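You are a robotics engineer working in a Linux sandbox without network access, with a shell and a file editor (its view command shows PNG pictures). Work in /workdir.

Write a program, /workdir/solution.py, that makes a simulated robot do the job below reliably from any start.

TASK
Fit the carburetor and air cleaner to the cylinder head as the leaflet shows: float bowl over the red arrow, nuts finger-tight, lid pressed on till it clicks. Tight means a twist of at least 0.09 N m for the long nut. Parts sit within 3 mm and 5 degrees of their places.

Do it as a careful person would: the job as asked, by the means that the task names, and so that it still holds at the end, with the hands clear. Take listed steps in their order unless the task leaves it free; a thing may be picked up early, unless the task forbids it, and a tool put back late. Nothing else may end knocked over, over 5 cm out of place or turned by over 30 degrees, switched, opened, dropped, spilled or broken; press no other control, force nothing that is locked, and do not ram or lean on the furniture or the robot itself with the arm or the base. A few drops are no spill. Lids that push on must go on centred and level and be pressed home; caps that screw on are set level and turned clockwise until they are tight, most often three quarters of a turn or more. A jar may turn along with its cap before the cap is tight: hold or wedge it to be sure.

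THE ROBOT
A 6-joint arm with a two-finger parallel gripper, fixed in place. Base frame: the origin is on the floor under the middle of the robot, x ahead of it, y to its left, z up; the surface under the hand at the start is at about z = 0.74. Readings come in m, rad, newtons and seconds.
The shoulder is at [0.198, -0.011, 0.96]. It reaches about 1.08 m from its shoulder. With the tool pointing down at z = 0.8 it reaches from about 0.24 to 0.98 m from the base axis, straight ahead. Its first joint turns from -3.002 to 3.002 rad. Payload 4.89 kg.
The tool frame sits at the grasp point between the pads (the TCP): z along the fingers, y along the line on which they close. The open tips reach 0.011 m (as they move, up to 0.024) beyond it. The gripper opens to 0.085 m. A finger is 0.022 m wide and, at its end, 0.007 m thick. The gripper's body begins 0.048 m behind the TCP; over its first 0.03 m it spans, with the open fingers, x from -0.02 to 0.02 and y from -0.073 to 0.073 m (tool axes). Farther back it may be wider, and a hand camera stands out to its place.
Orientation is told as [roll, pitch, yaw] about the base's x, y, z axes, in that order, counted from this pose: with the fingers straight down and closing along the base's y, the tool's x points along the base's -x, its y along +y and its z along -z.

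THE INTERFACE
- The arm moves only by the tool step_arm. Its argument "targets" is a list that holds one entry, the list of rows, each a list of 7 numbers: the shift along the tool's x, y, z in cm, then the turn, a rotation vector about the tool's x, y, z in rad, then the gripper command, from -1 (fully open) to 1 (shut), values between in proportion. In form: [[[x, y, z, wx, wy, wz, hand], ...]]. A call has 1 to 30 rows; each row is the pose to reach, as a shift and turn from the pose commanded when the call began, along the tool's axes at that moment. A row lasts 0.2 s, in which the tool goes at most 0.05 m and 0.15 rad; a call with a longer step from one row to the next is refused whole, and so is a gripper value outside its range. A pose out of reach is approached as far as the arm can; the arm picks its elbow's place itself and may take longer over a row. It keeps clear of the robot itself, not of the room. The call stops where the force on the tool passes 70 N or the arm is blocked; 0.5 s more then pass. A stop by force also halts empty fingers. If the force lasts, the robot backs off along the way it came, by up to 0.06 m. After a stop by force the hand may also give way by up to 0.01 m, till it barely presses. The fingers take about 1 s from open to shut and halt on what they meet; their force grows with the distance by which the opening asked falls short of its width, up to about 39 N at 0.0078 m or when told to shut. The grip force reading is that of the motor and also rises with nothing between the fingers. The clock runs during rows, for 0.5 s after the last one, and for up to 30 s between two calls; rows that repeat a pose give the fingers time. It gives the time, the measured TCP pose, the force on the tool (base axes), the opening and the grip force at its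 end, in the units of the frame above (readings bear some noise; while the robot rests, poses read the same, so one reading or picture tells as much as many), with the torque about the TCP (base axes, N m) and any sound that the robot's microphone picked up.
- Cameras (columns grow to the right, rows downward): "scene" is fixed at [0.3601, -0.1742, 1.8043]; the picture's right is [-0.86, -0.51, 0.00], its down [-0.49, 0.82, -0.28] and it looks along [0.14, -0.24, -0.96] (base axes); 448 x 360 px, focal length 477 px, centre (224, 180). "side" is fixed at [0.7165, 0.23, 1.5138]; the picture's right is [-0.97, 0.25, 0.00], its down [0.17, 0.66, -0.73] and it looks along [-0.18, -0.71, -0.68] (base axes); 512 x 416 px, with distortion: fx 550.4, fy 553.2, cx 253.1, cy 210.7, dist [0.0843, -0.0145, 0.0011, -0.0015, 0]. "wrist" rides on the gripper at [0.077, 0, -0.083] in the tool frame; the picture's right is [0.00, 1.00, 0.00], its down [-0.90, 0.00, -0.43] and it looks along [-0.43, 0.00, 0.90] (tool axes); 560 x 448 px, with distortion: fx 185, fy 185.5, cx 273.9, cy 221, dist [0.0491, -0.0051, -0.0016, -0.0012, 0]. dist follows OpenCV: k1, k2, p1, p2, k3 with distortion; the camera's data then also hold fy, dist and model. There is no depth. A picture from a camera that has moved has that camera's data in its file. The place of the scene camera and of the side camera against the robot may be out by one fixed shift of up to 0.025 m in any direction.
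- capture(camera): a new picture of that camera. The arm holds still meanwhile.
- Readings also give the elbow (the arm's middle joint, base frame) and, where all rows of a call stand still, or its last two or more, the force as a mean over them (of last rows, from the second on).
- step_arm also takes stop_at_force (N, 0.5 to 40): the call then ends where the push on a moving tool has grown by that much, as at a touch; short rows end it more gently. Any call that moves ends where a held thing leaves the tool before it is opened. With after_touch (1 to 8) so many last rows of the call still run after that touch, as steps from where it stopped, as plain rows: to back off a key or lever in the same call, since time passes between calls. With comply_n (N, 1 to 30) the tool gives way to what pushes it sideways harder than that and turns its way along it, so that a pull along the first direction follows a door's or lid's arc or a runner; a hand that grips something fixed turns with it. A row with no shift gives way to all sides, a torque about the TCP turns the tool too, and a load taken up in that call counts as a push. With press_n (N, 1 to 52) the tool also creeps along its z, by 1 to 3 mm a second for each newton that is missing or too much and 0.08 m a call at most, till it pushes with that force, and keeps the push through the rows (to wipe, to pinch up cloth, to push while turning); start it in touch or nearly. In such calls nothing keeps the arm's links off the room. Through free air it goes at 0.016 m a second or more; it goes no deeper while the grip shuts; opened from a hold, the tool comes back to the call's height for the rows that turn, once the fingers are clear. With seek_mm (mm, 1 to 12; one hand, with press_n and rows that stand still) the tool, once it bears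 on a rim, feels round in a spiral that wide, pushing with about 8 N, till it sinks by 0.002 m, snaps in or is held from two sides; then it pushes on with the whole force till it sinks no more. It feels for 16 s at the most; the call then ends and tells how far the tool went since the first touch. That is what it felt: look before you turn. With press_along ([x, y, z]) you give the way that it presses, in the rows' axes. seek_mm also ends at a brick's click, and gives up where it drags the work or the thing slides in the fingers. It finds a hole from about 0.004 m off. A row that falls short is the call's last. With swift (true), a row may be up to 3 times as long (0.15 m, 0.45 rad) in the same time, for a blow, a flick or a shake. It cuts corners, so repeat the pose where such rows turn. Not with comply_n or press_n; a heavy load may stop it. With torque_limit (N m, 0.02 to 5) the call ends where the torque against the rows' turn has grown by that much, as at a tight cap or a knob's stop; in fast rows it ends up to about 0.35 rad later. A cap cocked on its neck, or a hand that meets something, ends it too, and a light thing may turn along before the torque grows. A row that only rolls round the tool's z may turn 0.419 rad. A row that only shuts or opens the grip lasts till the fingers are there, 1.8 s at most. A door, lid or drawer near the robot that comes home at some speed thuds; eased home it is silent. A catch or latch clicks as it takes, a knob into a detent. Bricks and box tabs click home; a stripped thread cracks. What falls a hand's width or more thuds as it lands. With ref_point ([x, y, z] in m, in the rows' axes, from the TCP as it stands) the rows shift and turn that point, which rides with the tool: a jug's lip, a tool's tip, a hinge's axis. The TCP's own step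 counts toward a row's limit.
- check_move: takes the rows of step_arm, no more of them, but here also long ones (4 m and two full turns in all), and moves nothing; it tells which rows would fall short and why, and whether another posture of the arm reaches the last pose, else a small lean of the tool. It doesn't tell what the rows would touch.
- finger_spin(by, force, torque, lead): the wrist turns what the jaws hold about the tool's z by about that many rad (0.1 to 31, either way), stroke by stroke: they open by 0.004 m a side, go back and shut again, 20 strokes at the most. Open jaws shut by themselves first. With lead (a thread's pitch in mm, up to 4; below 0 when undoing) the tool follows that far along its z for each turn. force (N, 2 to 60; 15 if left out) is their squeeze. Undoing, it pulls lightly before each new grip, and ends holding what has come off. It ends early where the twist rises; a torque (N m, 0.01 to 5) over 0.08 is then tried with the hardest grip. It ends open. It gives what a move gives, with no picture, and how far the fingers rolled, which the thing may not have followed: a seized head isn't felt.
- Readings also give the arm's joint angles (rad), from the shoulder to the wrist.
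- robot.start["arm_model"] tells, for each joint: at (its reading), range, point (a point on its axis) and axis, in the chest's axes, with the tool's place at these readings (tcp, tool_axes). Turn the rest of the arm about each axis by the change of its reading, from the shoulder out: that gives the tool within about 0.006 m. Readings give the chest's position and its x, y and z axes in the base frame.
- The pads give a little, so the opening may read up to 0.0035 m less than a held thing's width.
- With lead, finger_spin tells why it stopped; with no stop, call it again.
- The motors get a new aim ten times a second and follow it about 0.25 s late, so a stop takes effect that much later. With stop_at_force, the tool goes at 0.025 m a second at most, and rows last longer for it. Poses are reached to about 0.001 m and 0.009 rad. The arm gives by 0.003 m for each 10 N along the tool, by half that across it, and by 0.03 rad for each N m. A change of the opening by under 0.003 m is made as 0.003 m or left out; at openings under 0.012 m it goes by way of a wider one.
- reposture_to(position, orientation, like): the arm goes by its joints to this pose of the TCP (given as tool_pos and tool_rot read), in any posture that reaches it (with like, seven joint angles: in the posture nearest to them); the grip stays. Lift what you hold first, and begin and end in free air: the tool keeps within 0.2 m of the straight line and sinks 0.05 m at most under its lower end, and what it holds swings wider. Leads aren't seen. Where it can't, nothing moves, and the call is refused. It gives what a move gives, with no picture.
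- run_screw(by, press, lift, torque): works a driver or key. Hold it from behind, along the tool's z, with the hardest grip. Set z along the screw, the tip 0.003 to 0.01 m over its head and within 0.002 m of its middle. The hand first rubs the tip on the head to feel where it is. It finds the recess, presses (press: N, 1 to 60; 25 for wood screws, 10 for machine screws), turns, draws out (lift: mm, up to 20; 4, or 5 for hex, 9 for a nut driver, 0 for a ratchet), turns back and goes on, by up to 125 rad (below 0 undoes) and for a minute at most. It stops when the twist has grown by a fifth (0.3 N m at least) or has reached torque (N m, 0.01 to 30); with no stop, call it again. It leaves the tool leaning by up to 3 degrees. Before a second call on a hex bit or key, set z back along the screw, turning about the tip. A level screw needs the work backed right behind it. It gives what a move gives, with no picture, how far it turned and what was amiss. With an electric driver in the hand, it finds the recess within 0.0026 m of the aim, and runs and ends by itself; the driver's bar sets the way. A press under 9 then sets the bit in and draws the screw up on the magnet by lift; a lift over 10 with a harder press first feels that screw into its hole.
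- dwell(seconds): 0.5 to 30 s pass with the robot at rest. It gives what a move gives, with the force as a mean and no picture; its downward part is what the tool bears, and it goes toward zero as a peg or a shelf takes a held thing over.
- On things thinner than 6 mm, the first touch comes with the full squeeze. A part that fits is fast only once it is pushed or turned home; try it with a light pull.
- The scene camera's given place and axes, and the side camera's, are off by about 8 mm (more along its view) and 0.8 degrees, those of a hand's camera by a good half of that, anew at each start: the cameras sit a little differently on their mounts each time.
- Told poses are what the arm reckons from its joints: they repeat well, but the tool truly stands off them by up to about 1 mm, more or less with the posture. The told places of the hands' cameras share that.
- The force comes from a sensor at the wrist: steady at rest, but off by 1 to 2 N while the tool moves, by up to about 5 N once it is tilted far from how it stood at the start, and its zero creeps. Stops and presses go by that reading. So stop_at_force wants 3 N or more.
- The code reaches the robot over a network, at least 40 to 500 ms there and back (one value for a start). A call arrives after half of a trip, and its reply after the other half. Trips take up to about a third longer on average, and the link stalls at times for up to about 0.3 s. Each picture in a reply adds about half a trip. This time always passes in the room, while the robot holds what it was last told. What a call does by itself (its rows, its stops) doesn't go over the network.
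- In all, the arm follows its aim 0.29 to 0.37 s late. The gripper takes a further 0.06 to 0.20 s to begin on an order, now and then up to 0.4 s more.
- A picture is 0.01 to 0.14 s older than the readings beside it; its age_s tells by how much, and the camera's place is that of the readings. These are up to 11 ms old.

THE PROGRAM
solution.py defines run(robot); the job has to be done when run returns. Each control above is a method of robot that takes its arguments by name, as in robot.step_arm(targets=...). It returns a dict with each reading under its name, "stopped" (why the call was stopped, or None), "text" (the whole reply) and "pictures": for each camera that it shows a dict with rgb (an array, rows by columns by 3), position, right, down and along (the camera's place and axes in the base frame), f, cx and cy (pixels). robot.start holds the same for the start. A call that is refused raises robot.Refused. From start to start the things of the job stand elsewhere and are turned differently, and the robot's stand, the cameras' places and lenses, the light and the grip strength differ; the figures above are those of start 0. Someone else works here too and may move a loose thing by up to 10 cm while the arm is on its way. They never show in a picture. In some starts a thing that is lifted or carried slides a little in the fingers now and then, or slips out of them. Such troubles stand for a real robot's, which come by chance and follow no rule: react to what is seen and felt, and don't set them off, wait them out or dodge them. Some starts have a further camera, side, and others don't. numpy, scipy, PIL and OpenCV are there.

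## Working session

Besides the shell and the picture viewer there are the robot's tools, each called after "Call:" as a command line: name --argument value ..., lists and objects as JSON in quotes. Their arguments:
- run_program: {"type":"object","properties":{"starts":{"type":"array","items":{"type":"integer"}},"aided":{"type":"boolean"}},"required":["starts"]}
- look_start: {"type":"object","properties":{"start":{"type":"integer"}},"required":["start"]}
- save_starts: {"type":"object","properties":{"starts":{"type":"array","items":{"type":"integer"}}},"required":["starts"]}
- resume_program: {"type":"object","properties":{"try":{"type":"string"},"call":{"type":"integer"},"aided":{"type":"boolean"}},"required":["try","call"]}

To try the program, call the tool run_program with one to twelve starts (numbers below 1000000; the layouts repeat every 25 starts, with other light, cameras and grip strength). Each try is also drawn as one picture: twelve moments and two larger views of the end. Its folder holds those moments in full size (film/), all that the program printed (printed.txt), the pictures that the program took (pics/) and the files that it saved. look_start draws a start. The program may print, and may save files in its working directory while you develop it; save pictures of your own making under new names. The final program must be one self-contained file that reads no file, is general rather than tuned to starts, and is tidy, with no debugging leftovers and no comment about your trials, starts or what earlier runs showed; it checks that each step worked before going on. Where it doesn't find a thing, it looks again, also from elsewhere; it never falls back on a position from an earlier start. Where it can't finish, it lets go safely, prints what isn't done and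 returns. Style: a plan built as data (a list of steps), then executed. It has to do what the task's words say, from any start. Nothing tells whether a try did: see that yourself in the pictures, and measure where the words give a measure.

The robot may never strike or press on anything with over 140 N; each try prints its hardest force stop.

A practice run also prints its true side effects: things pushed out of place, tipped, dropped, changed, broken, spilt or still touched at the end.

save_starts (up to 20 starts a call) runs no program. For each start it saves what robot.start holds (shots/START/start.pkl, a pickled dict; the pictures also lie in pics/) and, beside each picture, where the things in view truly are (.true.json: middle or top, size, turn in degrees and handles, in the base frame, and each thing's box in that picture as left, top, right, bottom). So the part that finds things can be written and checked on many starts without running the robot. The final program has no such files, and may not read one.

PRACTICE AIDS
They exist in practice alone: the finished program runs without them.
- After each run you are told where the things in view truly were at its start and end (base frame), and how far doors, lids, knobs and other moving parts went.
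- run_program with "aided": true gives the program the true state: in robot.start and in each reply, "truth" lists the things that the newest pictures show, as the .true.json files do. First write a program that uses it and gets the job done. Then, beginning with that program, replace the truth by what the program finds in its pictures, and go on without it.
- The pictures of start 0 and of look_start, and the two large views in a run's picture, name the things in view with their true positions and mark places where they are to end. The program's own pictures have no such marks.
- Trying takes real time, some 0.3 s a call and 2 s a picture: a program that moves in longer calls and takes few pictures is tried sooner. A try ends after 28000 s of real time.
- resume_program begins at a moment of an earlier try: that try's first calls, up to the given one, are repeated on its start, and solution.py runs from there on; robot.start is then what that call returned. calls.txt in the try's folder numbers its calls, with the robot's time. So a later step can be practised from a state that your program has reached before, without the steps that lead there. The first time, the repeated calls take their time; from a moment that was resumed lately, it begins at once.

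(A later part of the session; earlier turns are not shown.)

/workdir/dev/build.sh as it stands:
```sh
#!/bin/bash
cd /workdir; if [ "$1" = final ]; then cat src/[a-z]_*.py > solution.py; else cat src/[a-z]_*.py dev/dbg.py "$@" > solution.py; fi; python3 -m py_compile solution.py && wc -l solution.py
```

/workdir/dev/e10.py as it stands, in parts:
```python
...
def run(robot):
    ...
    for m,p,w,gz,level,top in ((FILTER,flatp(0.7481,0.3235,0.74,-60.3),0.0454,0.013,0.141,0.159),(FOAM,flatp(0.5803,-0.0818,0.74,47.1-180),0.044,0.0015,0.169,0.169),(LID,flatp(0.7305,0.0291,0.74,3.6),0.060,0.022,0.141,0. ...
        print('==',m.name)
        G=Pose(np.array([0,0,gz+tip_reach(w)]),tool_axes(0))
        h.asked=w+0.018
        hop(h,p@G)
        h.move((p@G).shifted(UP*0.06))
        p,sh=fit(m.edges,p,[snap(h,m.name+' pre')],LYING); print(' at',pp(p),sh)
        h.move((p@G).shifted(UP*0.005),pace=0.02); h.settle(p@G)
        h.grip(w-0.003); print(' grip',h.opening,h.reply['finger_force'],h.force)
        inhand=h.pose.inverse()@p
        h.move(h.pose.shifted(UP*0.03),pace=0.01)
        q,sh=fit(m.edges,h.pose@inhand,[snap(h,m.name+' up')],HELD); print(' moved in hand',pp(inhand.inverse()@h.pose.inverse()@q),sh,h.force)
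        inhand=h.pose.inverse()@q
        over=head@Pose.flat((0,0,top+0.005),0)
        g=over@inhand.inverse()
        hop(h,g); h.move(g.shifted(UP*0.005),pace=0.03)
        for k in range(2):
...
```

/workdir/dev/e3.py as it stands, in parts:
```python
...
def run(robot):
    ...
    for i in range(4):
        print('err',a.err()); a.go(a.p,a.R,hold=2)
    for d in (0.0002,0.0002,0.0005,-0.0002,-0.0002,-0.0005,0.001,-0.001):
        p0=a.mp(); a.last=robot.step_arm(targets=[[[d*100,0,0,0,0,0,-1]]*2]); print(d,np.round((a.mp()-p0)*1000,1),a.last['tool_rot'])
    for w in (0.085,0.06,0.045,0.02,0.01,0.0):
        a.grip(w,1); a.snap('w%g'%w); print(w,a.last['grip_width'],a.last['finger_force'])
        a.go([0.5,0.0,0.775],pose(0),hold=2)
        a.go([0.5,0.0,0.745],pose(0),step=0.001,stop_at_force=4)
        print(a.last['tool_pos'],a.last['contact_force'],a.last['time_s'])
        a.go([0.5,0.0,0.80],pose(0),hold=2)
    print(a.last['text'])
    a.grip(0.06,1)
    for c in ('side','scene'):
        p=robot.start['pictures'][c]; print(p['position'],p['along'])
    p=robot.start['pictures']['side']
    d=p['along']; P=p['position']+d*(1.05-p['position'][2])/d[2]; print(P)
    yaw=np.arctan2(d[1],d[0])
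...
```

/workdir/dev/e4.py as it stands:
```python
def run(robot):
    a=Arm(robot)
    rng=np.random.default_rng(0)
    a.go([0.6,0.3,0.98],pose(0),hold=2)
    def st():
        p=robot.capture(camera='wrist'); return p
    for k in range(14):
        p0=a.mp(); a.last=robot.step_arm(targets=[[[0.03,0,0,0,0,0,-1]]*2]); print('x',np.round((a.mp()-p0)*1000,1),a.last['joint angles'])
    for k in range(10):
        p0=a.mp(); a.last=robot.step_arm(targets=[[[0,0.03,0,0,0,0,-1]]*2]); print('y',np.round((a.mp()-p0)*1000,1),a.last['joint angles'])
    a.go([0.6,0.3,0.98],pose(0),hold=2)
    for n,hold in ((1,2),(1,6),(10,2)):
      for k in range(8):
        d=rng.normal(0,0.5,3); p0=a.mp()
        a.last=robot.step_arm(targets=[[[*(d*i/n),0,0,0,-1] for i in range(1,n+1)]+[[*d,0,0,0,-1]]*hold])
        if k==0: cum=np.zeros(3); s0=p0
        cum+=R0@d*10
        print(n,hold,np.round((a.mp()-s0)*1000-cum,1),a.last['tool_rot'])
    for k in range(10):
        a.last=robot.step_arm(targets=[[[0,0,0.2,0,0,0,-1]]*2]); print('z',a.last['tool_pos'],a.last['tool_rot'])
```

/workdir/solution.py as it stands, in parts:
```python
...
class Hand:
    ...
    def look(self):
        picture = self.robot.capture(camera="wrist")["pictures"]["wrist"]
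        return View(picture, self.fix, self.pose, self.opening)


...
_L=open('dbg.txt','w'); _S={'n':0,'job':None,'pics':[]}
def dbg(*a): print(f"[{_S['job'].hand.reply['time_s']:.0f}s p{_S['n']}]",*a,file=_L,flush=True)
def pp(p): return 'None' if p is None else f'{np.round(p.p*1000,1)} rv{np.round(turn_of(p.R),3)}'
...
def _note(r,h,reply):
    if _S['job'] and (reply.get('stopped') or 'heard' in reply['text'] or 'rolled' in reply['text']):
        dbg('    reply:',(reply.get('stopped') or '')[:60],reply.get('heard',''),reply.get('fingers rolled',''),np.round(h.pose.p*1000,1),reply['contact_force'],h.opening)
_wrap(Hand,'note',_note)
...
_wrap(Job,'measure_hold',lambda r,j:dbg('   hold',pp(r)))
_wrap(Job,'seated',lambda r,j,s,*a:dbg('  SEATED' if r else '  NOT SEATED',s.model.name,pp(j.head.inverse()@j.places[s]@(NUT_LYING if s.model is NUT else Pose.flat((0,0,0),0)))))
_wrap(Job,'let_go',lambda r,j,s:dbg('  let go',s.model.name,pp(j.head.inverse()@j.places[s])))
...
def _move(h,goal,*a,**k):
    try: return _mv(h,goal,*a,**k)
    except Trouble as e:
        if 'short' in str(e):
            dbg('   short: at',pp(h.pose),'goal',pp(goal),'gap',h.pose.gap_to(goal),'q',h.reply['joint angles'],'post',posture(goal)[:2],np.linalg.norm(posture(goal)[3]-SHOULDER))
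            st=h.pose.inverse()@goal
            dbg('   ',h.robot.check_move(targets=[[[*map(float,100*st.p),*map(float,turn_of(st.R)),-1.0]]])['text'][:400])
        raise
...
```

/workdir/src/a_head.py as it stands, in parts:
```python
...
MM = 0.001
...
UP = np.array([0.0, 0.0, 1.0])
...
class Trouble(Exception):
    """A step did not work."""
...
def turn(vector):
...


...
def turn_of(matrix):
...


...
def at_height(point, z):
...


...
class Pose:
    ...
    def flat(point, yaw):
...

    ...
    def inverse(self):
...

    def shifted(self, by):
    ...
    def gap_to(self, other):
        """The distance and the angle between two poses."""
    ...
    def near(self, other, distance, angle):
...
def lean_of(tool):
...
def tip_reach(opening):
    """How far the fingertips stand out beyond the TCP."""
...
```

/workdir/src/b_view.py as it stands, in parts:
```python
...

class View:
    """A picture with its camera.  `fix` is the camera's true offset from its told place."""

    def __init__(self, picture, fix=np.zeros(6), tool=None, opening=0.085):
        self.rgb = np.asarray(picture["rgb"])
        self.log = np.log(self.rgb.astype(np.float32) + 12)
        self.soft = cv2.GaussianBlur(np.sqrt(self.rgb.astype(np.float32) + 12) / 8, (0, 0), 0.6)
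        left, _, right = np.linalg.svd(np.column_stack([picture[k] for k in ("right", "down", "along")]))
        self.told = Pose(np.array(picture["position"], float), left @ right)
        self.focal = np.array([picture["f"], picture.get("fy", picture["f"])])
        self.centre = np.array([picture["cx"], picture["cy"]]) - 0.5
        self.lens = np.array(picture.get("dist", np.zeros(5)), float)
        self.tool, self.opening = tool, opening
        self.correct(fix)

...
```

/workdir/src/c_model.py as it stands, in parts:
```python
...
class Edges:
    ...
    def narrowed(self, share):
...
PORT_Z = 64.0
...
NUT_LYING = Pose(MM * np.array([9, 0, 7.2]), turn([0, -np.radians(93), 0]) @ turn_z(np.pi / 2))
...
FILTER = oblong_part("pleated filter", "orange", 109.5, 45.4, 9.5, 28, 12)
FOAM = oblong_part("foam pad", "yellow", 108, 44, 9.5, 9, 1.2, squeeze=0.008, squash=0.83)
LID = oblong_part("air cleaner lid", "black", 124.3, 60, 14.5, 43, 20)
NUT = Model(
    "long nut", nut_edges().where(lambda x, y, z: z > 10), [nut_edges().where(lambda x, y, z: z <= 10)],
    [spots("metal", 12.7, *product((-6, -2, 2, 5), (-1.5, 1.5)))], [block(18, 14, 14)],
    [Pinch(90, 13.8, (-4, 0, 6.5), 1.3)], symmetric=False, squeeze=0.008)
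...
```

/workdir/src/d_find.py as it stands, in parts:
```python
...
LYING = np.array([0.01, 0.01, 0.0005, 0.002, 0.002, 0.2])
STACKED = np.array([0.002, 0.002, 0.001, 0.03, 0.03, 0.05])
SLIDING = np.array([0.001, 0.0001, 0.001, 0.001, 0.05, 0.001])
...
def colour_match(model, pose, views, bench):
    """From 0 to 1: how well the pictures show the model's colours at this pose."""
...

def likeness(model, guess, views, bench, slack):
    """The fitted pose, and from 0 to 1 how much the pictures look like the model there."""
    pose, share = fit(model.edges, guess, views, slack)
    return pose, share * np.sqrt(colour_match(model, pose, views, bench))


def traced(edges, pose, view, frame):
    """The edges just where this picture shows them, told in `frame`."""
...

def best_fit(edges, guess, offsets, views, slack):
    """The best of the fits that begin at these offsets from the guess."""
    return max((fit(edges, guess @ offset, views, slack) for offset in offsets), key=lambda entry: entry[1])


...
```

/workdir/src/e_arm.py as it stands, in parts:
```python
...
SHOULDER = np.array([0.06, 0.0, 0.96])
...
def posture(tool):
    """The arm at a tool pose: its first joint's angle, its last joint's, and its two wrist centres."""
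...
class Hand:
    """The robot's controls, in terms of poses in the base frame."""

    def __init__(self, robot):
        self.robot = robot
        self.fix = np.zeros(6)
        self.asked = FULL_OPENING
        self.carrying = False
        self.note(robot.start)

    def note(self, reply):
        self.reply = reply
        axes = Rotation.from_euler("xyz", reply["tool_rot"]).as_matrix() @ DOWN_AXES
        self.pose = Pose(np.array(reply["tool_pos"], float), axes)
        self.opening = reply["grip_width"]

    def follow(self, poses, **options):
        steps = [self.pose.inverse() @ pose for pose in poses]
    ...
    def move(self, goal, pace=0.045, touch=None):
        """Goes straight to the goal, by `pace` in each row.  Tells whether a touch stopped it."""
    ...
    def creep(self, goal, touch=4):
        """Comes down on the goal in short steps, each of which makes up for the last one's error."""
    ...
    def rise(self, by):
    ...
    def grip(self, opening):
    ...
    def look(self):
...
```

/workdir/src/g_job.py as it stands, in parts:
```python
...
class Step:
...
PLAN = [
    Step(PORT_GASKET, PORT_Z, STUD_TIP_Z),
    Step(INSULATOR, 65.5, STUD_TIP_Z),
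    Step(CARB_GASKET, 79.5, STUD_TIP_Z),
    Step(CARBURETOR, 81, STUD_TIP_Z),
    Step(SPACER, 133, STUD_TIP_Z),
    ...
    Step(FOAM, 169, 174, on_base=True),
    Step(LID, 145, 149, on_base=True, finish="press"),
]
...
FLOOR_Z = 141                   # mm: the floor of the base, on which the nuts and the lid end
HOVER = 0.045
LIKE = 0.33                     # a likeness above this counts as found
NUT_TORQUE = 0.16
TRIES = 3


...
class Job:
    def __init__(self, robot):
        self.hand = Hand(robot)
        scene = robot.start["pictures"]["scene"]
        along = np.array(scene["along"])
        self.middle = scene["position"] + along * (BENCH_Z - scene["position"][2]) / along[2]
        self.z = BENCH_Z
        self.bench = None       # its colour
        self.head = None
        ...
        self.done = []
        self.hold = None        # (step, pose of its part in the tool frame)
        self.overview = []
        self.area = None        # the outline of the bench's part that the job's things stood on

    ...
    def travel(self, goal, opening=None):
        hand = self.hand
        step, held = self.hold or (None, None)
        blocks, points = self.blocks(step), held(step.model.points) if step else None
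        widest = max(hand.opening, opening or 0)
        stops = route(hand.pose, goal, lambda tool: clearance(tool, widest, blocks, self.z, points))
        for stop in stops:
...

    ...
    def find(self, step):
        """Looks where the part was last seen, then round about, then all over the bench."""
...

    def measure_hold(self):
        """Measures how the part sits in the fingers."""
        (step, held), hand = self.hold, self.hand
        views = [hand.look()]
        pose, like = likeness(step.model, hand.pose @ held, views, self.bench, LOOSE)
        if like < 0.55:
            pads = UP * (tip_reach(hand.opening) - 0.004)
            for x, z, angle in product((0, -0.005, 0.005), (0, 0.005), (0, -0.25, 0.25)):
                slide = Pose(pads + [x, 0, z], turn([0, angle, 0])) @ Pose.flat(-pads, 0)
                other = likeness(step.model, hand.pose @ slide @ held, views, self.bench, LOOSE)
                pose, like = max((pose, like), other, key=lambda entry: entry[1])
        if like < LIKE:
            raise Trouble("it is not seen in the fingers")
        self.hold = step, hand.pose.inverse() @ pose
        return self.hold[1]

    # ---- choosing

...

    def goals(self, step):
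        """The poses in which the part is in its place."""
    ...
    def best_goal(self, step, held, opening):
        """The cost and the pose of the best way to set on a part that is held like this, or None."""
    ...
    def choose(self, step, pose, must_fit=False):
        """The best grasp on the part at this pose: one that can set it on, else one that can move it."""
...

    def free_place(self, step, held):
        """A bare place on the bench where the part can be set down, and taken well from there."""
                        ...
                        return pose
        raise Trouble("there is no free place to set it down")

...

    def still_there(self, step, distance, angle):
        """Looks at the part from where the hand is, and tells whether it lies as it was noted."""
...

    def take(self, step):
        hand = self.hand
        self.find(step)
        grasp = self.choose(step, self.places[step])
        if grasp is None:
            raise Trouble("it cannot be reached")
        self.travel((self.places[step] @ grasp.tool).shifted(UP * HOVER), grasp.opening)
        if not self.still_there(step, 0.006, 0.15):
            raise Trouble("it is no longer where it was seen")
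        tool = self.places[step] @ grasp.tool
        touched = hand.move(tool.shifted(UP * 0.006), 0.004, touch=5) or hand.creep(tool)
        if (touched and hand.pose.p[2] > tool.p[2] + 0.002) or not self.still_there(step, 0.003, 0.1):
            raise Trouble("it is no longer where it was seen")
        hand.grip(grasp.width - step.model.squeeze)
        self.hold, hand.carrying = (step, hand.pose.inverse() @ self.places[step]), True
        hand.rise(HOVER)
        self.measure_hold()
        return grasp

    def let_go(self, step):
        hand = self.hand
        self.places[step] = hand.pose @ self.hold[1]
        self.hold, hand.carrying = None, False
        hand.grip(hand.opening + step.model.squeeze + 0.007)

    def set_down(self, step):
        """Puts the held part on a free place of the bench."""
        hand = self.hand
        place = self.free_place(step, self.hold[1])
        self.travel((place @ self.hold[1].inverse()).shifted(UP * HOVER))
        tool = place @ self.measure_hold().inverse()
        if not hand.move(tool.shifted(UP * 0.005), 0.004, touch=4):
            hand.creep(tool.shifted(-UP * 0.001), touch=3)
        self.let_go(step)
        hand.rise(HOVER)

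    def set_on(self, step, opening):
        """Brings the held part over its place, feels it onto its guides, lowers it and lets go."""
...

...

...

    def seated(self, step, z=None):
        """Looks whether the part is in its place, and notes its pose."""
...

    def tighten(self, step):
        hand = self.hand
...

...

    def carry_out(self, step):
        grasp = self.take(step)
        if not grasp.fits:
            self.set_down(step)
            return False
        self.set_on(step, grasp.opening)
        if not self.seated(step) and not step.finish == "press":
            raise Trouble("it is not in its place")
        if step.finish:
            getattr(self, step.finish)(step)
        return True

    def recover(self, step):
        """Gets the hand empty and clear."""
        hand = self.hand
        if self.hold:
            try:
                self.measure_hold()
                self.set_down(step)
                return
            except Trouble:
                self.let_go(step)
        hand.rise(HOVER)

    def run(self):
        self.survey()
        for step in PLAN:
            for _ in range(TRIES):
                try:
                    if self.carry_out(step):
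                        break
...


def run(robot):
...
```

```bash
cd /workdir && python3 - <<'EOF'
p='src/g_job.py'; s=open(p).read()
def rep(a,b,n=1):
    global s
    assert s.count(a)>=1,a
    s=s.replace(a,b)
def cut(a,b,new):
    global s
    i=s.index(a); j=s.index(b,i); s=s[:i]+new+s[j:]
rep('Step(LID, 145, 149','Step(LID, 142.5, 149')
rep('''TRIES = 3
''','''TRIES = 4
SLIDES = [Pose(MM * np.array([x, 0, z]), turn([0, angle, 0]))
          for x, z, angle in product((0, -4, 4, -8, 8), (0, 4, 8), (0, -0.15, 0.15, -0.3, 0.3))]
MISFITS = [Pose(MM * np.array([x, y, z]), turn([roll, pitch, 0])) for x, y, z, roll, pitch in
           [(x, y, 0, 0, 0) for x, y in product((0, -5, 5, -10, 10), (0, -5, 5))]
           + [(0, 0, 4, roll, pitch) for roll, pitch in ((0.16, 0), (-0.16, 0), (0, 0.07), (0, -0.07))]
           + [(0, 0, z, 0, 0) for z in (4, 8, 12, 16)]]


@dataclass
class Hold:
    """A part in the fingers."""
    step: Step
    grasp: Grasp
    pads: Pose                  # in the tool frame: where the pads met the part; it goes along if the part slides
    part: Pose                  # in the frame `pads`
    outline: Edges              # in the frame `pads`: what the hand camera saw of the part when it was gripped

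    @property
    def pose(self):
        return self.pads @ self.part
''')
rep("        self.hold = None        # (step, pose of its part in the tool frame)\n","        self.hold = None\n")
rep('''        step, held = self.hold or (None, None)
        blocks, points = self.blocks(step), held(step.model.points) if step else None
''','''        step = self.hold and self.hold.step
        blocks, points = self.blocks(step), self.hold.pose(step.model.points) if step else None
''')
cut("    def measure_hold(self):","    # ---- choosing",'''    def measure_hold(self):
        """Looks whether the part has slid in the fingers, and gives its pose in the tool frame."""
        hold, hand = self.hold, self.hand
        views = [hand.look()]
        pads, share = fit(hold.outline, hand.pose @ hold.pads, views, SLIDING)
        if share < 0.6:
            slid, slid_share = best_fit(hold.outline, hand.pose @ hold.pads, SLIDES, views, SLIDING)
            if slid_share > share + 0.2:
                pads, share = slid, slid_share
        if share < 0.3 or not hand.gripping:
            raise Trouble("it is not seen in the fingers")
        hold.pads = hand.pose.inverse() @ pads
        return hold.pose

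''')
cut("    def take(self, step):","    def set_down(self, step):",'''    def take(self, step):
        hand, model = self.hand, step.model
        if step not in self.places or self.places[step].p[2] < self.head.p[2] + MM * PORT_Z / 2:
            self.find(step)
        grasp = self.choose(step, self.places[step])
        if grasp is None:
            raise Trouble("it cannot be reached")
        self.travel((self.places[step] @ grasp.tool).shifted(UP * HOVER), grasp.opening)
        if not self.still_there(step, 0.006, 0.15):
            raise Trouble("it is no longer where it was seen")
        tool = self.places[step] @ grasp.tool
        touched = hand.move(tool.shifted(UP * 0.006), 0.004, touch=5) or hand.creep(tool)
        if (touched and hand.pose.p[2] > tool.p[2] + 0.002) or not self.still_there(step, 0.003, 0.1):
            raise Trouble("it is no longer where it was seen")
        hand.grip(grasp.width - model.squeeze)
        if not hand.gripping:
            raise Trouble("the fingers missed it")
        view, pads = hand.look(), Pose.flat(UP * (tip_reach(hand.opening) - 0.004), 0)
        held = grasp.tool.inverse().shifted(hand.pose.inverse()(self.places[step](grasp.tool.p)) * [1, 0, 1])
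        outline = traced(model.edges.narrowed(model.squash), hand.pose @ held, view, hand.pose @ pads)
        self.hold, hand.carrying = Hold(step, grasp, pads, pads.inverse() @ held, outline), True
        hand.rise(HOVER)
        self.measure_hold()

    def let_go(self):
        hand, hold = self.hand, self.hold
        self.places[hold.step] = hand.pose @ hold.pose
        self.hold, hand.carrying = None, False
        hand.grip(hold.grasp.width + 0.011)

''')
rep("self.hold[1]","self.hold.pose")
rep("self.let_go(step)","self.let_go()")
rep("def set_on(self, step, opening):","def set_on(self, step):")
rep("self.best_goal(step, self.hold.pose, opening)","self.best_goal(step, self.hold.pose, self.hold.grasp.opening)")
cut("    def seated(self, step, z=None):","    def tighten(self, step):",'''    def seated(self, step, z):
        """Looks whether the part is in its place with its underside at height z (mm), and notes its pose."""
        model = step.model
        expected = min(self.goals(step), key=lambda goal: goal.gap_to(self.places[step])[1])
        self.places[step] = expected = expected.shifted(UP * MM * (z - step.seat))
        top = at_height(expected.p, expected(model.points)[:, 2].max())
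        views = [self.view(top, 0.15, swing, 0.4) for swing in (-0.9, 0.9)]
        upright = expected @ NUT_LYING if model is NUT else expected
        offsets = [expected.inverse() @ upright @ misfit @ upright.inverse() @ expected for misfit in MISFITS]
        pose, share = best_fit(model.edges, expected, offsets, views, STACKED)
        if share * np.sqrt(colour_match(model, pose, views, self.bench)) < LIKE:
            self.places[step] = Pose.flat(at_height(expected.p, self.z), 0)
            return False
        self.places[step] = pose
        return pose.near(expected, 0.002, 0.08) and (model is NUT or (expected.inverse() @ pose).tilt < 0.04)

''')
cut("    def carry_out(self, step):","    def run(self):",'''    def carry_out(self, step):
        """One go at a step.  A part that cannot be set on as it is held is only brought to a better place."""
        self.take(step)
        if not self.hold.grasp.fits:
            self.set_down(step)
            return False
        self.set_on(step)
        if not self.seated(step, step.seat):
            raise Trouble("it is not in its place")
        if step.finish:
            getattr(self, step.finish)(step)
            if not self.seated(step, FLOOR_Z):
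                raise Trouble("it is not home")
        return True

    def recover(self, step):
        """Gets the hand empty and clear."""
        hand = self.hand
        if self.hold and hand.gripping:
            try:
                self.set_down(step)
                return
            except Trouble as trouble:
                print(f"{step.model.name}: {trouble}")
        if self.hold:
            self.let_go()
            self.places[step] = Pose.flat(at_height(self.places[step].p, self.z), 0)
        hand.rise(HOVER)

''')
open(p,'w').write(s)
p='src/e_arm.py'; s=open(p).read()
rep('''        self.opening = reply["grip_width"]
''','''        self.opening = reply["grip_width"]
        self.gripping = reply["finger_force"] > 3
''')
open(p,'w').write(s)
p='src/c_model.py'; s=open(p).read()
rep("9, 1.2, squeeze","9, 1.6, squeeze")
open(p,'w').write(s)
EOF
cat > dev/dbg.py <<'EOF'


# ---- dev logging
import pickle,time as _t
np.set_printoptions(precision=3,suppress=True,linewidth=200,legacy='1.25')
_L=open('dbg.txt','w'); _S={'n':0,'job':None,'pics':[],'truth':[],'holds':{}}
def dbg(*a): print(f"[{_S['job'].hand.reply['time_s']:.0f}s p{_S['n']}]",*a,file=_L,flush=True)
def mm(p): return '('+' '.join(f'{x*1000:.1f}' for x in p)+')'
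def pp(p): return 'None' if p is None else mm(p.p)+' rv('+' '.join(f'{x:.3f}' for x in turn_of(p.R))+')'
def _wrap(cls,name,after):
    f=getattr(cls,name) if cls else globals()[name]
    def g(*a,**k):
        try: r=f(*a,**k)
        except Trouble as e:
            if not getattr(e,'told',0): dbg('!! TROUBLE',name,e); e.told=1
            raise
        after(r,*a,**k); return r
    setattr(cls,name,g) if cls else globals().__setitem__(name,g)
def _init(r,j,robot): _S['job']=j
_wrap(Job,'__init__',_init)
def _true(name,near):
    c=[t for t in _S['truth'] if t['name']==name]
    return min(c,key=lambda t:np.linalg.norm(np.array(t['centre'])-near)) if c else None
def _tr(name,near):
    t=_true(name,near); return '' if not t else f"TRUE {mm(np.array(t['centre']))} yaw {t['yaw']:.0f} tilt {t['tilt']}"
def _look(v,h):
    _S['n']+=1; _S['truth']=h.reply.get('truth') or []; j=_S['job']
    _S['pics'].append((h.pose.p,h.pose.R,h.opening,_S['truth']))
    pickle.dump(dict(pics=_S['pics'],fix=h.fix,z=j.z,bench=j.bench,head=j.head and (j.head.p,j.head.R),holds=_S['holds']),open('dbg.pkl','wb'))
_wrap(Hand,'look',_look)
def _note(r,h,reply):
    if _S['job'] and (reply.get('stopped') or 'heard' in reply['text'] or 'rolled' in reply['text']):
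        hd=_S['job'].hold; j=_S['job']
        at=mm((j.head.inverse()@h.pose@hd.pose@(NUT_LYING if hd.step.model is NUT else Pose.flat((0,0,0),0))).p) if hd else mm(h.pose.p)
        dbg('    reply:',(reply.get('stopped') or '').replace('the force on the tool changed by as much','touch')[:44],reply.get('heard',''),reply.get('fingers rolled',''),at,reply['contact_force'],h.opening)
_wrap(Hand,'note',_note)
_wrap(Hand,'grip',lambda r,h,o:h.gripping and dbg('   grip',round(o,4),'->',h.opening,h.reply['finger_force'],h.reply['contact_force']))
def _keep(name):
    def f(r,*a,**k): _S[name]=r
    _wrap(None,name,f)
_keep('likeness'); _keep('best_fit')
_fit=fit
def fit(*a,**k):
    r=_fit(*a,**k); _S.setdefault('fits',[]).append(r[1]); return r
_wrap(Job,'still_there',lambda r,j,s,*a:dbg('   there' if r else '   NOT THERE',pp(_S['likeness'][0]),f"{_S['likeness'][1]:.2f}",'' if r else _tr(s.model.name,j.places[s].p)))
_wrap(Job,'survey',lambda r,j:dbg('SURVEY',j.hand.fix*1000,f'{j.z:.4f}',pp(j.head),f"{_S['likeness'][1]:.2f}",len(j.fixed),'missing',[s.model.name for s in PLAN if s not in j.places]))
def _ch(r,j,s,p,must_fit=False):
    if not must_fit: dbg('  choose',r and (r.fits,round(r.cost,2),round(r.width,4),'lean',round(lean_of(p@r.tool),2)))
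_wrap(Job,'choose',_ch)
_wrap(Job,'free_place',lambda r,j,s,h:dbg('  free place',pp(r)))
_mh=Job.measure_hold
def _measure(j):
    _S['fits']=[]
    try: return _mh(j)
    finally:
        h=j.hold; t=_true(h.step.model.name,j.hand.pose.p); d=h.pads.shifted(-UP*(tip_reach(h.grasp.width)-.004))
        _S['holds'][_S['n']]=(h.step.model.name,h.pose.p,h.pose.R)
        dbg('   hold',mm(d.p[[0,2]]),f"{turn_of(d.R)[1]:.3f} share {_S['fits'][0]:.2f} {max(_S['fits']):.2f} n={len(h.outline.point)}",
            '' if not t else f"TRUE {mm((j.hand.pose@h.pose).inverse()(np.array(t['centre'])))} tilt {t['tilt']}")
Job.measure_hold=_measure
def _rel(j,s): return pp(j.head.inverse()@j.places[s]@(NUT_LYING if s.model is NUT else Pose.flat((0,0,0),0)))
_wrap(Job,'seated',lambda r,j,s,*a:dbg('  SEATED' if r else '  NOT SEATED',s.model.name,_rel(j,s),f"{_S['best_fit'][1]:.2f}",_tr(s.model.name,j.places[s].p)))
_lg=Job.let_go
def _let(j):
    s=j.hold.step; _lg(j); dbg('  let go',_rel(j,s))
Job.let_go=_let
for _n in ('take','set_on','set_down','find','travel','tighten','press','carry_out','recover'): _wrap(Job,_n,lambda *a,**k:None)
_mv=Hand.move
def _move(h,goal,*a,**k):
    try: return _mv(h,goal,*a,**k)
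    except Trouble as e:
        if 'short' in str(e):
            dbg('   short: at',pp(h.pose),'goal',pp(goal),'gap',h.pose.gap_to(goal),'q',h.reply['joint angles'],'post',posture(goal)[:2],np.linalg.norm(posture(goal)[3]-SHOULDER))
            st=h.pose.inverse()@goal
            dbg('   ',h.robot.check_move(targets=[[[*map(float,100*st.p),*map(float,turn_of(st.R)),-1.0]]])['text'][:400])
        raise
Hand.move=_move
_sp=Job.spot
def _spot(j,m,v,*a,**k):
    t=_t.process_time(); r=_sp(j,m,v,*a,**k); l=r and likeness(m,r,v,j.bench,LYING)[1]
    if j.area is not None or not l or l<0.45: dbg('spot',m.name,len(v),pp(r),l and round(l,2),_tr(m.name,j.hand.pose.p))
    return r
Job.spot=_spot
EOF
sed -i 's/^LOOSE.*//' src/d_find.py; grep -n LOOSE src/*.py; dev/build.sh
```

```text
1409 solution.py
```

Call:
run_program --starts '[0,1,2,4,8,9]' --aided true

```text
start 0: the program crashed; ended at 3 s after 2 calls; force stops 0; side effects: none; picture: runs/019_start0/film.png
truly, at the start (base frame, m): port gasket middle [0.648, -0.263, 0.755], turned -125.0 degrees; insulator block middle [0.844, -0.29, 0.747], turned -170.0 degrees; carburetor gasket middle [0.702, -0.299, 0.755], turned -125.0 degrees; carburetor middle [0.54, -0.23, 0.766], turned -161.0 degrees; spacer plate middle [0.755, -0.336, 0.756], turned -125.0 degrees; air cleaner base middle [0.354, -0.468, 0.746], turned -21.0 degrees; pleated filter middle [0.525, -0.573, 0.754], turned -55.0 degrees; foam pad middle [0.211, -0.57, 0.744], turned 56.0 degrees; long nut middle [0.599, -0.481, 0.747], turned -63.0 degrees; long nut middle [0.311, -0.68, 0.747], turned 88.0 degrees; air cleaner lid middle [0.358, -0.793, 0.761], turned 115.0 degrees
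truly, at the end (base frame, m): port gasket middle [0.648, -0.263, 0.755], turned -125.0 degrees; insulator block middle [0.844, -0.29, 0.747], turned -170.0 degrees; carburetor gasket middle [0.702, -0.299, 0.755], turned -125.0 degrees; carburetor middle [0.54, -0.23, 0.766], turned -161.0 degrees; spacer plate middle [0.755, -0.336, 0.756], turned -125.0 degrees; air cleaner base middle [0.354, -0.468, 0.746], turned -21.0 degrees; pleated filter middle [0.525, -0.573, 0.754], turned -55.0 degrees; foam pad middle [0.211, -0.57, 0.744], turned 56.0 degrees; long nut middle [0.599, -0.481, 0.747], turned -63.0 degrees; long nut middle [0.311, -0.68, 0.747], turned 88.0 degrees; air cleaner lid middle [0.358, -0.793, 0.761], turned 115.0 degrees; length of timber middle [0.251, -1.008, 0.759], turned -48.0 degrees; masking tape middle [0.509, -0.933, 0.752], turned -135.0 degrees
Traceback (most recent call last):
  File "solution.py", line 1324, in run
    job.run()
    ~~~~~~~^^
  File "solution.py", line 1306, in run
    self.survey()
    ~~~~~~~~~~~^^
  File "solution.py", line 1339, in g
    try: r=f(*a,**k)
           ~^^^^^^^^
  File "solution.py", line 985, in survey
    views = self.sweep(radius, 1.04, (-0.36, -0.18, 0, 0.18, 0.36))
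  File "solution.py", line 975, in sweep
    views.append(self.hand.look())
                 ~~~~~~~~~~~~~~^^
  File "solution.py", line 1339, in g
    try: r=f(*a,**k)
           ~^^^^^^^^
  File "solution.py", line 766, in look
    self.note(self.robot.capture(camera="wrist"))
    ~~~~~~~~~^^^^^^^^^^^^^^^^^^^^^^^^^^^^^^^^^^^^
  File "solution.py", line 1339, in g
    try: r=f(*a,**k)
           ~^^^^^^^^
  File "solution.py", line 722, in note
    axes = Rotation.from_euler("xyz", reply["tool_rot"]).as_matrix() @ DOWN_AXES
                                      ~~~~~^^^^^^^^^^^^
KeyError: 'tool_rot'

start 1: the program crashed; ended at 5 s after 2 calls; force stops 0; side effects: none; picture: runs/019_start1/film.png
truly, at the start (base frame, m): port gasket middle [0.72, 0.372, 0.755], turned -112.0 degrees; insulator block middle [0.895, 0.551, 0.747], turned -127.0 degrees; carburetor gasket middle [0.781, 0.349, 0.755], turned -112.0 degrees; carburetor middle [0.624, 0.369, 0.766], turned 27.0 degrees; spacer plate middle [0.841, 0.325, 0.756], turned -112.0 degrees; air cleaner base middle [0.595, 0.065, 0.746], turned 101.0 degrees; pleated filter middle [0.732, -0.136, 0.754], turned 63.0 degrees; foam pad middle [0.929, 0.018, 0.744], turned -144.0 degrees; long nut middle [0.856, 0.159, 0.747], turned 16.0 degrees; long nut middle [0.852, -0.066, 0.747], turned 75.0 degrees; air cleaner lid middle [0.955, -0.19, 0.761], turned -51.0 degrees
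truly, at the end (base frame, m): port gasket middle [0.72, 0.372, 0.755], turned -112.0 degrees; insulator block middle [0.895, 0.551, 0.747], turned -127.0 degrees; carburetor gasket middle [0.781, 0.349, 0.755], turned -112.0 degrees; carburetor middle [0.624, 0.369, 0.766], turned 27.0 degrees; spacer plate middle [0.841, 0.325, 0.756], turned -112.0 degrees; air cleaner base middle [0.595, 0.065, 0.746], turned 101.0 degrees; pleated filter middle [0.732, -0.136, 0.754], turned 63.0 degrees; foam pad middle [0.929, 0.018, 0.744], turned -144.0 degrees; long nut middle [0.856, 0.159, 0.747], turned 16.0 degrees; long nut middle [0.852, -0.066, 0.747], turned 75.0 degrees; air cleaner lid middle [0.955, -0.19, 0.761], turned -51.0 degrees; length of timber middle [0.99, -0.485, 0.759], turned -3.0 degrees
Traceback (most recent call last):
  File "solution.py", line 1324, in run
    job.run()
    ~~~~~~~^^
  File "solution.py", line 1306, in run
    self.survey()
    ~~~~~~~~~~~^^
  File "solution.py", line 1339, in g
    try: r=f(*a,**k)
           ~^^^^^^^^
  File "solution.py", line 985, in survey
    views = self.sweep(radius, 1.04, (-0.36, -0.18, 0, 0.18, 0.36))
  File "solution.py", line 975, in sweep
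    views.append(self.hand.look())
                 ~~~~~~~~~~~~~~^^
  File "solution.py", line 1339, in g
    try: r=f(*a,**k)
           ~^^^^^^^^
  File "solution.py", line 766, in look
    self.note(self.robot.capture(camera="wrist"))
    ~~~~~~~~~^^^^^^^^^^^^^^^^^^^^^^^^^^^^^^^^^^^^
  File "solution.py", line 1339, in g
    try: r=f(*a,**k)
           ~^^^^^^^^
  File "solution.py", line 722, in note
    axes = Rotation.from_euler("xyz", reply["tool_rot"]).as_matrix() @ DOWN_AXES
                                      ~~~~~^^^^^^^^^^^^
KeyError: 'tool_rot'

start 2: the program crashed; ended at 3 s after 2 calls; force stops 0; side effects: none; picture: runs/019_start2/film.png
truly, at the start (base frame, m): port gasket middle [0.521, 0.274, 0.755], turned -56.0 degrees; insulator block middle [0.717, 0.516, 0.747], turned 90.0 degrees; carburetor gasket middle [0.575, 0.31, 0.755], turned -56.0 degrees; carburetor middle [0.725, 0.198, 0.766], turned 2.0 degrees; spacer plate middle [0.628, 0.347, 0.756], turned -56.0 degrees; air cleaner base middle [0.496, -0.013, 0.746], turned 93.0 degrees; pleated filter middle [0.733, 0.068, 0.754], turned -136.0 degrees; foam pad middle [0.438, -0.213, 0.744], turned 27.0 degrees; long nut middle [0.752, -0.185, 0.747], turned 27.0 degrees; long nut middle [0.613, -0.297, 0.747], turned 111.0 degrees; air cleaner lid middle [0.817, -0.296, 0.761], turned 163.0 degrees
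truly, at the end (base frame, m): port gasket middle [0.521, 0.274, 0.755], turned -56.0 degrees; insulator block middle [0.717, 0.516, 0.747], turned 90.0 degrees; carburetor gasket middle [0.575, 0.31, 0.755], turned -56.0 degrees; carburetor middle [0.725, 0.198, 0.766], turned 2.0 degrees; spacer plate middle [0.628, 0.347, 0.756], turned -56.0 degrees; air cleaner base middle [0.496, -0.013, 0.746], turned 93.0 degrees; pleated filter middle [0.733, 0.068, 0.754], turned -136.0 degrees; foam pad middle [0.438, -0.213, 0.744], turned 27.0 degrees; long nut middle [0.752, -0.185, 0.747], turned 27.0 degrees; long nut middle [0.613, -0.297, 0.747], turned 111.0 degrees; air cleaner lid middle [0.817, -0.296, 0.761], turned 163.0 degrees; masking tape middle [0.97, -0.3, 0.752], turned -90.0 degrees; carburetor leaflet middle [0.955, 0.027, 0.873], turned -87.0 degrees
Traceback (most recent call last):
  File "solution.py", line 1324, in run
    job.run()
    ~~~~~~~^^
  File "solution.py", line 1306, in run
    self.survey()
    ~~~~~~~~~~~^^
  File "solution.py", line 1339, in g
    try: r=f(*a,**k)
           ~^^^^^^^^
  File "solution.py", line 985, in survey
    views = self.sweep(radius, 1.04, (-0.36, -0.18, 0, 0.18, 0.36))
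  File "solution.py", line 975, in sweep
    views.append(self.hand.look())
                 ~~~~~~~~~~~~~~^^
  File "solution.py", line 1339, in g
    try: r=f(*a,**k)
           ~^^^^^^^^
  File "solution.py", line 766, in look
    self.note(self.robot.capture(camera="wrist"))
    ~~~~~~~~~^^^^^^^^^^^^^^^^^^^^^^^^^^^^^^^^^^^^
  File "solution.py", line 1339, in g
    try: r=f(*a,**k)
           ~^^^^^^^^
  File "solution.py", line 722, in note
    axes = Rotation.from_euler("xyz", reply["tool_rot"]).as_matrix() @ DOWN_AXES
                                      ~~~~~^^^^^^^^^^^^
KeyError: 'tool_rot'

start 4: the program crashed; ended at 6 s after 2 calls; force stops 0; side effects: none; picture: runs/019_start4/film.png
truly, at the start (base frame, m): port gasket middle [0.57, 0.306, 0.755], turned -109.0 degrees; insulator block middle [0.705, 0.428, 0.747], turned 104.0 degrees; carburetor gasket middle [0.632, 0.285, 0.755], turned -109.0 degrees; carburetor middle [0.847, 0.477, 0.766], turned 62.0 degrees; spacer plate middle [0.693, 0.264, 0.756], turned -109.0 degrees; air cleaner base middle [0.529, 0.048, 0.746], turned -157.0 degrees; pleated filter middle [0.871, -0.347, 0.754], turned 22.0 degrees; foam pad middle [0.573, -0.27, 0.744], turned -157.0 degrees; long nut middle [0.791, 0.1, 0.747], turned 102.0 degrees; long nut middle [0.735, -0.05, 0.747], turned 58.0 degrees; air cleaner lid middle [0.792, -0.165, 0.761], turned -96.0 degrees
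truly, at the end (base frame, m): port gasket middle [0.57, 0.306, 0.755], turned -109.0 degrees; insulator block middle [0.705, 0.428, 0.747], turned 104.0 degrees; carburetor gasket middle [0.632, 0.285, 0.755], turned -109.0 degrees; carburetor middle [0.847, 0.477, 0.766], turned 62.0 degrees; spacer plate middle [0.693, 0.264, 0.756], turned -109.0 degrees; air cleaner base middle [0.529, 0.048, 0.746], turned -157.0 degrees; pleated filter middle [0.871, -0.347, 0.754], turned 22.0 degrees; foam pad middle [0.573, -0.27, 0.744], turned -157.0 degrees; long nut middle [0.791, 0.1, 0.747], turned 102.0 degrees; long nut middle [0.735, -0.05, 0.747], turned 58.0 degrees; air cleaner lid middle [0.792, -0.165, 0.761], turned -96.0 degrees; length of timber middle [0.89, -0.535, 0.759], turned -3.0 degrees; masking tape middle [1.02, -0.3, 0.752], turned -90.0 degrees
Traceback (most recent call last):
  File "solution.py", line 1324, in run
    job.run()
    ~~~~~~~^^
  File "solution.py", line 1306, in run
    self.survey()
    ~~~~~~~~~~~^^
  File "solution.py", line 1339, in g
    try: r=f(*a,**k)
           ~^^^^^^^^
  File "solution.py", line 985, in survey
    views = self.sweep(radius, 1.04, (-0.36, -0.18, 0, 0.18, 0.36))
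  File "solution.py", line 975, in sweep
    views.append(self.hand.look())
                 ~~~~~~~~~~~~~~^^
  File "solution.py", line 1339, in g
    try: r=f(*a,**k)
           ~^^^^^^^^
  File "solution.py", line 766, in look
    self.note(self.robot.capture(camera="wrist"))
    ~~~~~~~~~^^^^^^^^^^^^^^^^^^^^^^^^^^^^^^^^^^^^
  File "solution.py", line 1339, in g
    try: r=f(*a,**k)
           ~^^^^^^^^
  File "solution.py", line 722, in note
    axes = Rotation.from_euler("xyz", reply["tool_rot"]).as_matrix() @ DOWN_AXES
                                      ~~~~~^^^^^^^^^^^^
KeyError: 'tool_rot'

start 8: the program crashed; ended at 4 s after 2 calls; force stops 0; side effects: none; picture: runs/019_start8/film.png
truly, at the start (base frame, m): port gasket middle [0.573, 0.493, 0.755], turned -104.0 degrees; insulator block middle [0.662, 0.706, 0.747], turned 6.0 degrees; carburetor gasket middle [0.636, 0.477, 0.755], turned -104.0 degrees; carburetor middle [0.707, 0.608, 0.766], turned 107.0 degrees; spacer plate middle [0.699, 0.461, 0.756], turned -104.0 degrees; air cleaner base middle [0.487, 0.343, 0.746], turned 102.0 degrees; pleated filter middle [0.593, 0.091, 0.754], turned -46.0 degrees; foam pad middle [0.718, 0.118, 0.744], turned -88.0 degrees; long nut middle [0.643, 0.218, 0.747], turned 94.0 degrees; long nut middle [0.841, -0.019, 0.747], turned -21.0 degrees; air cleaner lid middle [0.637, -0.078, 0.761], turned -133.0 degrees; gasket stand middle [0.636, 0.477, 0.747], turned -104.0 degrees
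truly, at the end (base frame, m): port gasket middle [0.573, 0.493, 0.755], turned -104.0 degrees; insulator block middle [0.662, 0.706, 0.747], turned 6.0 degrees; carburetor gasket middle [0.636, 0.477, 0.755], turned -104.0 degrees; carburetor middle [0.707, 0.608, 0.766], turned 107.0 degrees; spacer plate middle [0.699, 0.461, 0.756], turned -104.0 degrees; air cleaner base middle [0.487, 0.343, 0.746], turned 102.0 degrees; pleated filter middle [0.593, 0.091, 0.754], turned -46.0 degrees; foam pad middle [0.718, 0.118, 0.744], turned -88.0 degrees; long nut middle [0.643, 0.218, 0.747], turned 94.0 degrees; long nut middle [0.841, -0.019, 0.747], turned -21.0 degrees; air cleaner lid middle [0.637, -0.078, 0.761], turned -133.0 degrees; masking tape middle [0.97, -0.1, 0.752], turned -90.0 degrees; length of timber middle [0.84, -0.335, 0.759], turned -3.0 degrees
Traceback (most recent call last):
  File "solution.py", line 1324, in run
    job.run()
    ~~~~~~~^^
  File "solution.py", line 1306, in run
    self.survey()
    ~~~~~~~~~~~^^
  File "solution.py", line 1339, in g
    try: r=f(*a,**k)
           ~^^^^^^^^
  File "solution.py", line 985, in survey
    views = self.sweep(radius, 1.04, (-0.36, -0.18, 0, 0.18, 0.36))
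  File "solution.py", line 975, in sweep
    views.append(self.hand.look())
                 ~~~~~~~~~~~~~~^^
  File "solution.py", line 1339, in g
    try: r=f(*a,**k)
           ~^^^^^^^^
  File "solution.py", line 766, in look
    self.note(self.robot.capture(camera="wrist"))
    ~~~~~~~~~^^^^^^^^^^^^^^^^^^^^^^^^^^^^^^^^^^^^
  File "solution.py", line 1339, in g
    try: r=f(*a,**k)
           ~^^^^^^^^
  File "solution.py", line 722, in note
    axes = Rotation.from_euler("xyz", reply["tool_rot"]).as_matrix() @ DOWN_AXES
                                      ~~~~~^^^^^^^^^^^^
KeyError: 'tool_rot'

start 9: the program crashed; ended at 3 s after 2 calls; force stops 0; side effects: none; picture: runs/019_start9/film.png
truly, at the start (base frame, m): port gasket middle [0.749, -0.174, 0.755], turned -145.0 degrees; insulator block middle [0.888, -0.164, 0.747], turned -53.0 degrees; carburetor gasket middle [0.786, -0.228, 0.755], turned -145.0 degrees; carburetor middle [0.784, -0.046, 0.766], turned 142.0 degrees; spacer plate middle [0.824, -0.281, 0.756], turned -145.0 degrees; air cleaner base middle [0.611, -0.417, 0.746], turned 135.0 degrees; pleated filter middle [0.501, -0.569, 0.754], turned -74.0 degrees; foam pad middle [0.351, -0.347, 0.744], turned 62.0 degrees; long nut middle [0.55, -0.514, 0.747], turned 0.0 degrees; long nut middle [0.58, -0.723, 0.747], turned 159.0 degrees; air cleaner lid middle [0.481, -0.742, 0.761], turned 149.0 degrees
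truly, at the end (base frame, m): port gasket middle [0.749, -0.174, 0.755], turned -145.0 degrees; insulator block middle [0.888, -0.164, 0.747], turned -53.0 degrees; carburetor gasket middle [0.786, -0.228, 0.755], turned -145.0 degrees; carburetor middle [0.784, -0.046, 0.766], turned 142.0 degrees; spacer plate middle [0.824, -0.281, 0.756], turned -145.0 degrees; air cleaner base middle [0.611, -0.417, 0.746], turned 135.0 degrees; pleated filter middle [0.501, -0.569, 0.754], turned -74.0 degrees; foam pad middle [0.351, -0.347, 0.744], turned 62.0 degrees; long nut middle [0.55, -0.514, 0.747], turned 0.0 degrees; long nut middle [0.58, -0.723, 0.747], turned 159.0 degrees; air cleaner lid middle [0.481, -0.742, 0.761], turned 149.0 degrees; masking tape middle [0.58, -0.863, 0.752], turned -135.0 degrees; length of timber middle [0.322, -0.937, 0.759], turned -48.0 degrees
Traceback (most recent call last):
  File "solution.py", line 1324, in run
    job.run()
    ~~~~~~~^^
  File "solution.py", line 1306, in run
    self.survey()
    ~~~~~~~~~~~^^
  File "solution.py", line 1339, in g
    try: r=f(*a,**k)
           ~^^^^^^^^
  File "solution.py", line 985, in survey
    views = self.sweep(radius, 1.04, (-0.36, -0.18, 0, 0.18, 0.36))
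  File "solution.py", line 975, in sweep
    views.append(self.hand.look())
                 ~~~~~~~~~~~~~~^^
  File "solution.py", line 1339, in g
    try: r=f(*a,**k)
           ~^^^^^^^^
  File "solution.py", line 766, in look
    self.note(self.robot.capture(camera="wrist"))
    ~~~~~~~~~^^^^^^^^^^^^^^^^^^^^^^^^^^^^^^^^^^^^
  File "solution.py", line 1339, in g
    try: r=f(*a,**k)
           ~^^^^^^^^
  File "solution.py", line 722, in note
    axes = Rotation.from_euler("xyz", reply["tool_rot"]).as_matrix() @ DOWN_AXES
                                      ~~~~~^^^^^^^^^^^^
KeyError: 'tool_rot'
```

```bash
cd /workdir && python3 - <<'EOF'
p='src/e_arm.py'; s=open(p).read()
s=s.replace('''        self.note(self.robot.capture(camera="wrist"))
        return View(self.reply["pictures"]["wrist"], self.fix, self.pose, self.opening)''','''        picture = self.robot.capture(camera="wrist")["pictures"]["wrist"]
        self.pose = told_place(picture) @ self.mount.inverse()
        return View(picture, self.fix, self.pose, self.opening)''')
s=s.replace('''        self.note(robot.start)
''','''        self.note(robot.start)
        self.mount = self.pose.inverse() @ told_place(robot.start["pictures"]["wrist"])
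''')
open(p,'w').write(s)
p='src/b_view.py'; s=open(p).read()
s=s.replace('''        left, _, right = np.linalg.svd(np.column_stack([picture[k] for k in ("right", "down", "along")]))
        self.told = Pose(np.array(picture["position"], float), left @ right)
''','''        self.told = told_place(picture)
''')
s=s.replace('''class View:''','''def told_place(picture):
    left, _, right = np.linalg.svd(np.column_stack([picture[key] for key in ("right", "down", "along")]))
    return Pose(np.array(picture["position"], float), left @ right)


class View:''')
open(p,'w').write(s)
p='dev/dbg.py'; s=open(p).read()
s=s.replace("def _init(r,j,robot): _S['job']=j\n","""class _Rob:
    def __init__(s,r): s.r=r
    def __getattr__(s,k): return getattr(s.r,k)
    def capture(s,**k):
        r=s.r.capture(**k); _S['truth']=r.get('truth') or []; return r
def _init(r,j,robot): _S['job']=j; j.hand.robot=_Rob(robot)
""").replace("_S['truth']=h.reply.get('truth') or []; ","")
s+='''_run=run
def run(robot):
    import traceback
    try: _run(robot)
    except Exception as e: dbg('CRASH',traceback.format_exc()); print('CRASH',repr(e))
'''
open(p,'w').write(s)
EOF
python3 -c "
import json;print(json.load(open('/workdir/runs/018_start16/pics/'+sorted(__import__('os').listdir('/workdir/runs/018_start16/pics'))[20])))"; dev/build.sh
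```

```text
{'position': [0.3767, 0.3341, 1.054], 'right': [0.7871, 0.6168, 0.0016], 'down': [0.5573, -0.7124, 0.4265], 'along': [0.2642, -0.3349, -0.9045], 'f': 185.0, 'cx': 273.9, 'cy': 221.0, 'fy': 185.5, 'dist': [0.0491, -0.0051, -0.0016, -0.0012, 0], 'model': 'radial', 'age_s': 0.119}
1425 solution.py
```

Call:
run_program --starts '[0]' --aided true

```text
start 0: the program ran to its end; ended at 106 s after 38 calls; force stops 0; side effects: none; picture: runs/020_start0/film.png
truly, at the start (base frame, m): port gasket middle [0.648, -0.263, 0.755], turned -125.0 degrees; insulator block middle [0.844, -0.29, 0.747], turned -170.0 degrees; carburetor gasket middle [0.702, -0.299, 0.755], turned -125.0 degrees; carburetor middle [0.54, -0.23, 0.766], turned -161.0 degrees; spacer plate middle [0.755, -0.336, 0.756], turned -125.0 degrees; air cleaner base middle [0.354, -0.468, 0.746], turned -21.0 degrees; pleated filter middle [0.525, -0.573, 0.754], turned -55.0 degrees; foam pad middle [0.211, -0.57, 0.744], turned 56.0 degrees; long nut middle [0.599, -0.481, 0.747], turned -63.0 degrees; long nut middle [0.311, -0.68, 0.747], turned 88.0 degrees; air cleaner lid middle [0.358, -0.793, 0.761], turned 115.0 degrees
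truly, at the end (base frame, m): port gasket middle [0.648, -0.263, 0.755], turned -125.0 degrees; insulator block middle [0.844, -0.29, 0.747], turned -170.0 degrees; carburetor gasket middle [0.702, -0.299, 0.755], turned -125.0 degrees; carburetor middle [0.54, -0.23, 0.766], turned -161.0 degrees; spacer plate middle [0.755, -0.336, 0.756], turned -125.0 degrees; air cleaner base middle [0.354, -0.468, 0.746], turned -21.0 degrees; pleated filter middle [0.525, -0.573, 0.754], turned -55.0 degrees; foam pad middle [0.211, -0.57, 0.744], turned 56.0 degrees; long nut middle [0.599, -0.481, 0.747], turned -63.0 degrees; long nut middle [0.311, -0.68, 0.747], turned 88.0 degrees; air cleaner lid middle [0.358, -0.793, 0.761], turned 115.0 degrees; gasket stand middle [0.702, -0.299, 0.747], turned -125.0 degrees; carburetor leaflet middle [0.794, -0.634, 0.873], turned -135.0 degrees; hub cap middle [0.979, -0.067, 0.754], turned -135.0 degrees
port gasket: it cannot be reached
port gasket: it cannot be reached
port gasket: it cannot be reached
port gasket: it cannot be reached
Stopped: the port gasket could not be fitted.  Not done: port gasket, insulator block, carburetor gasket, carburetor, spacer plate, air cleaner base, long nut, long nut, pleated filter, foam pad, air cleaner lid.
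```

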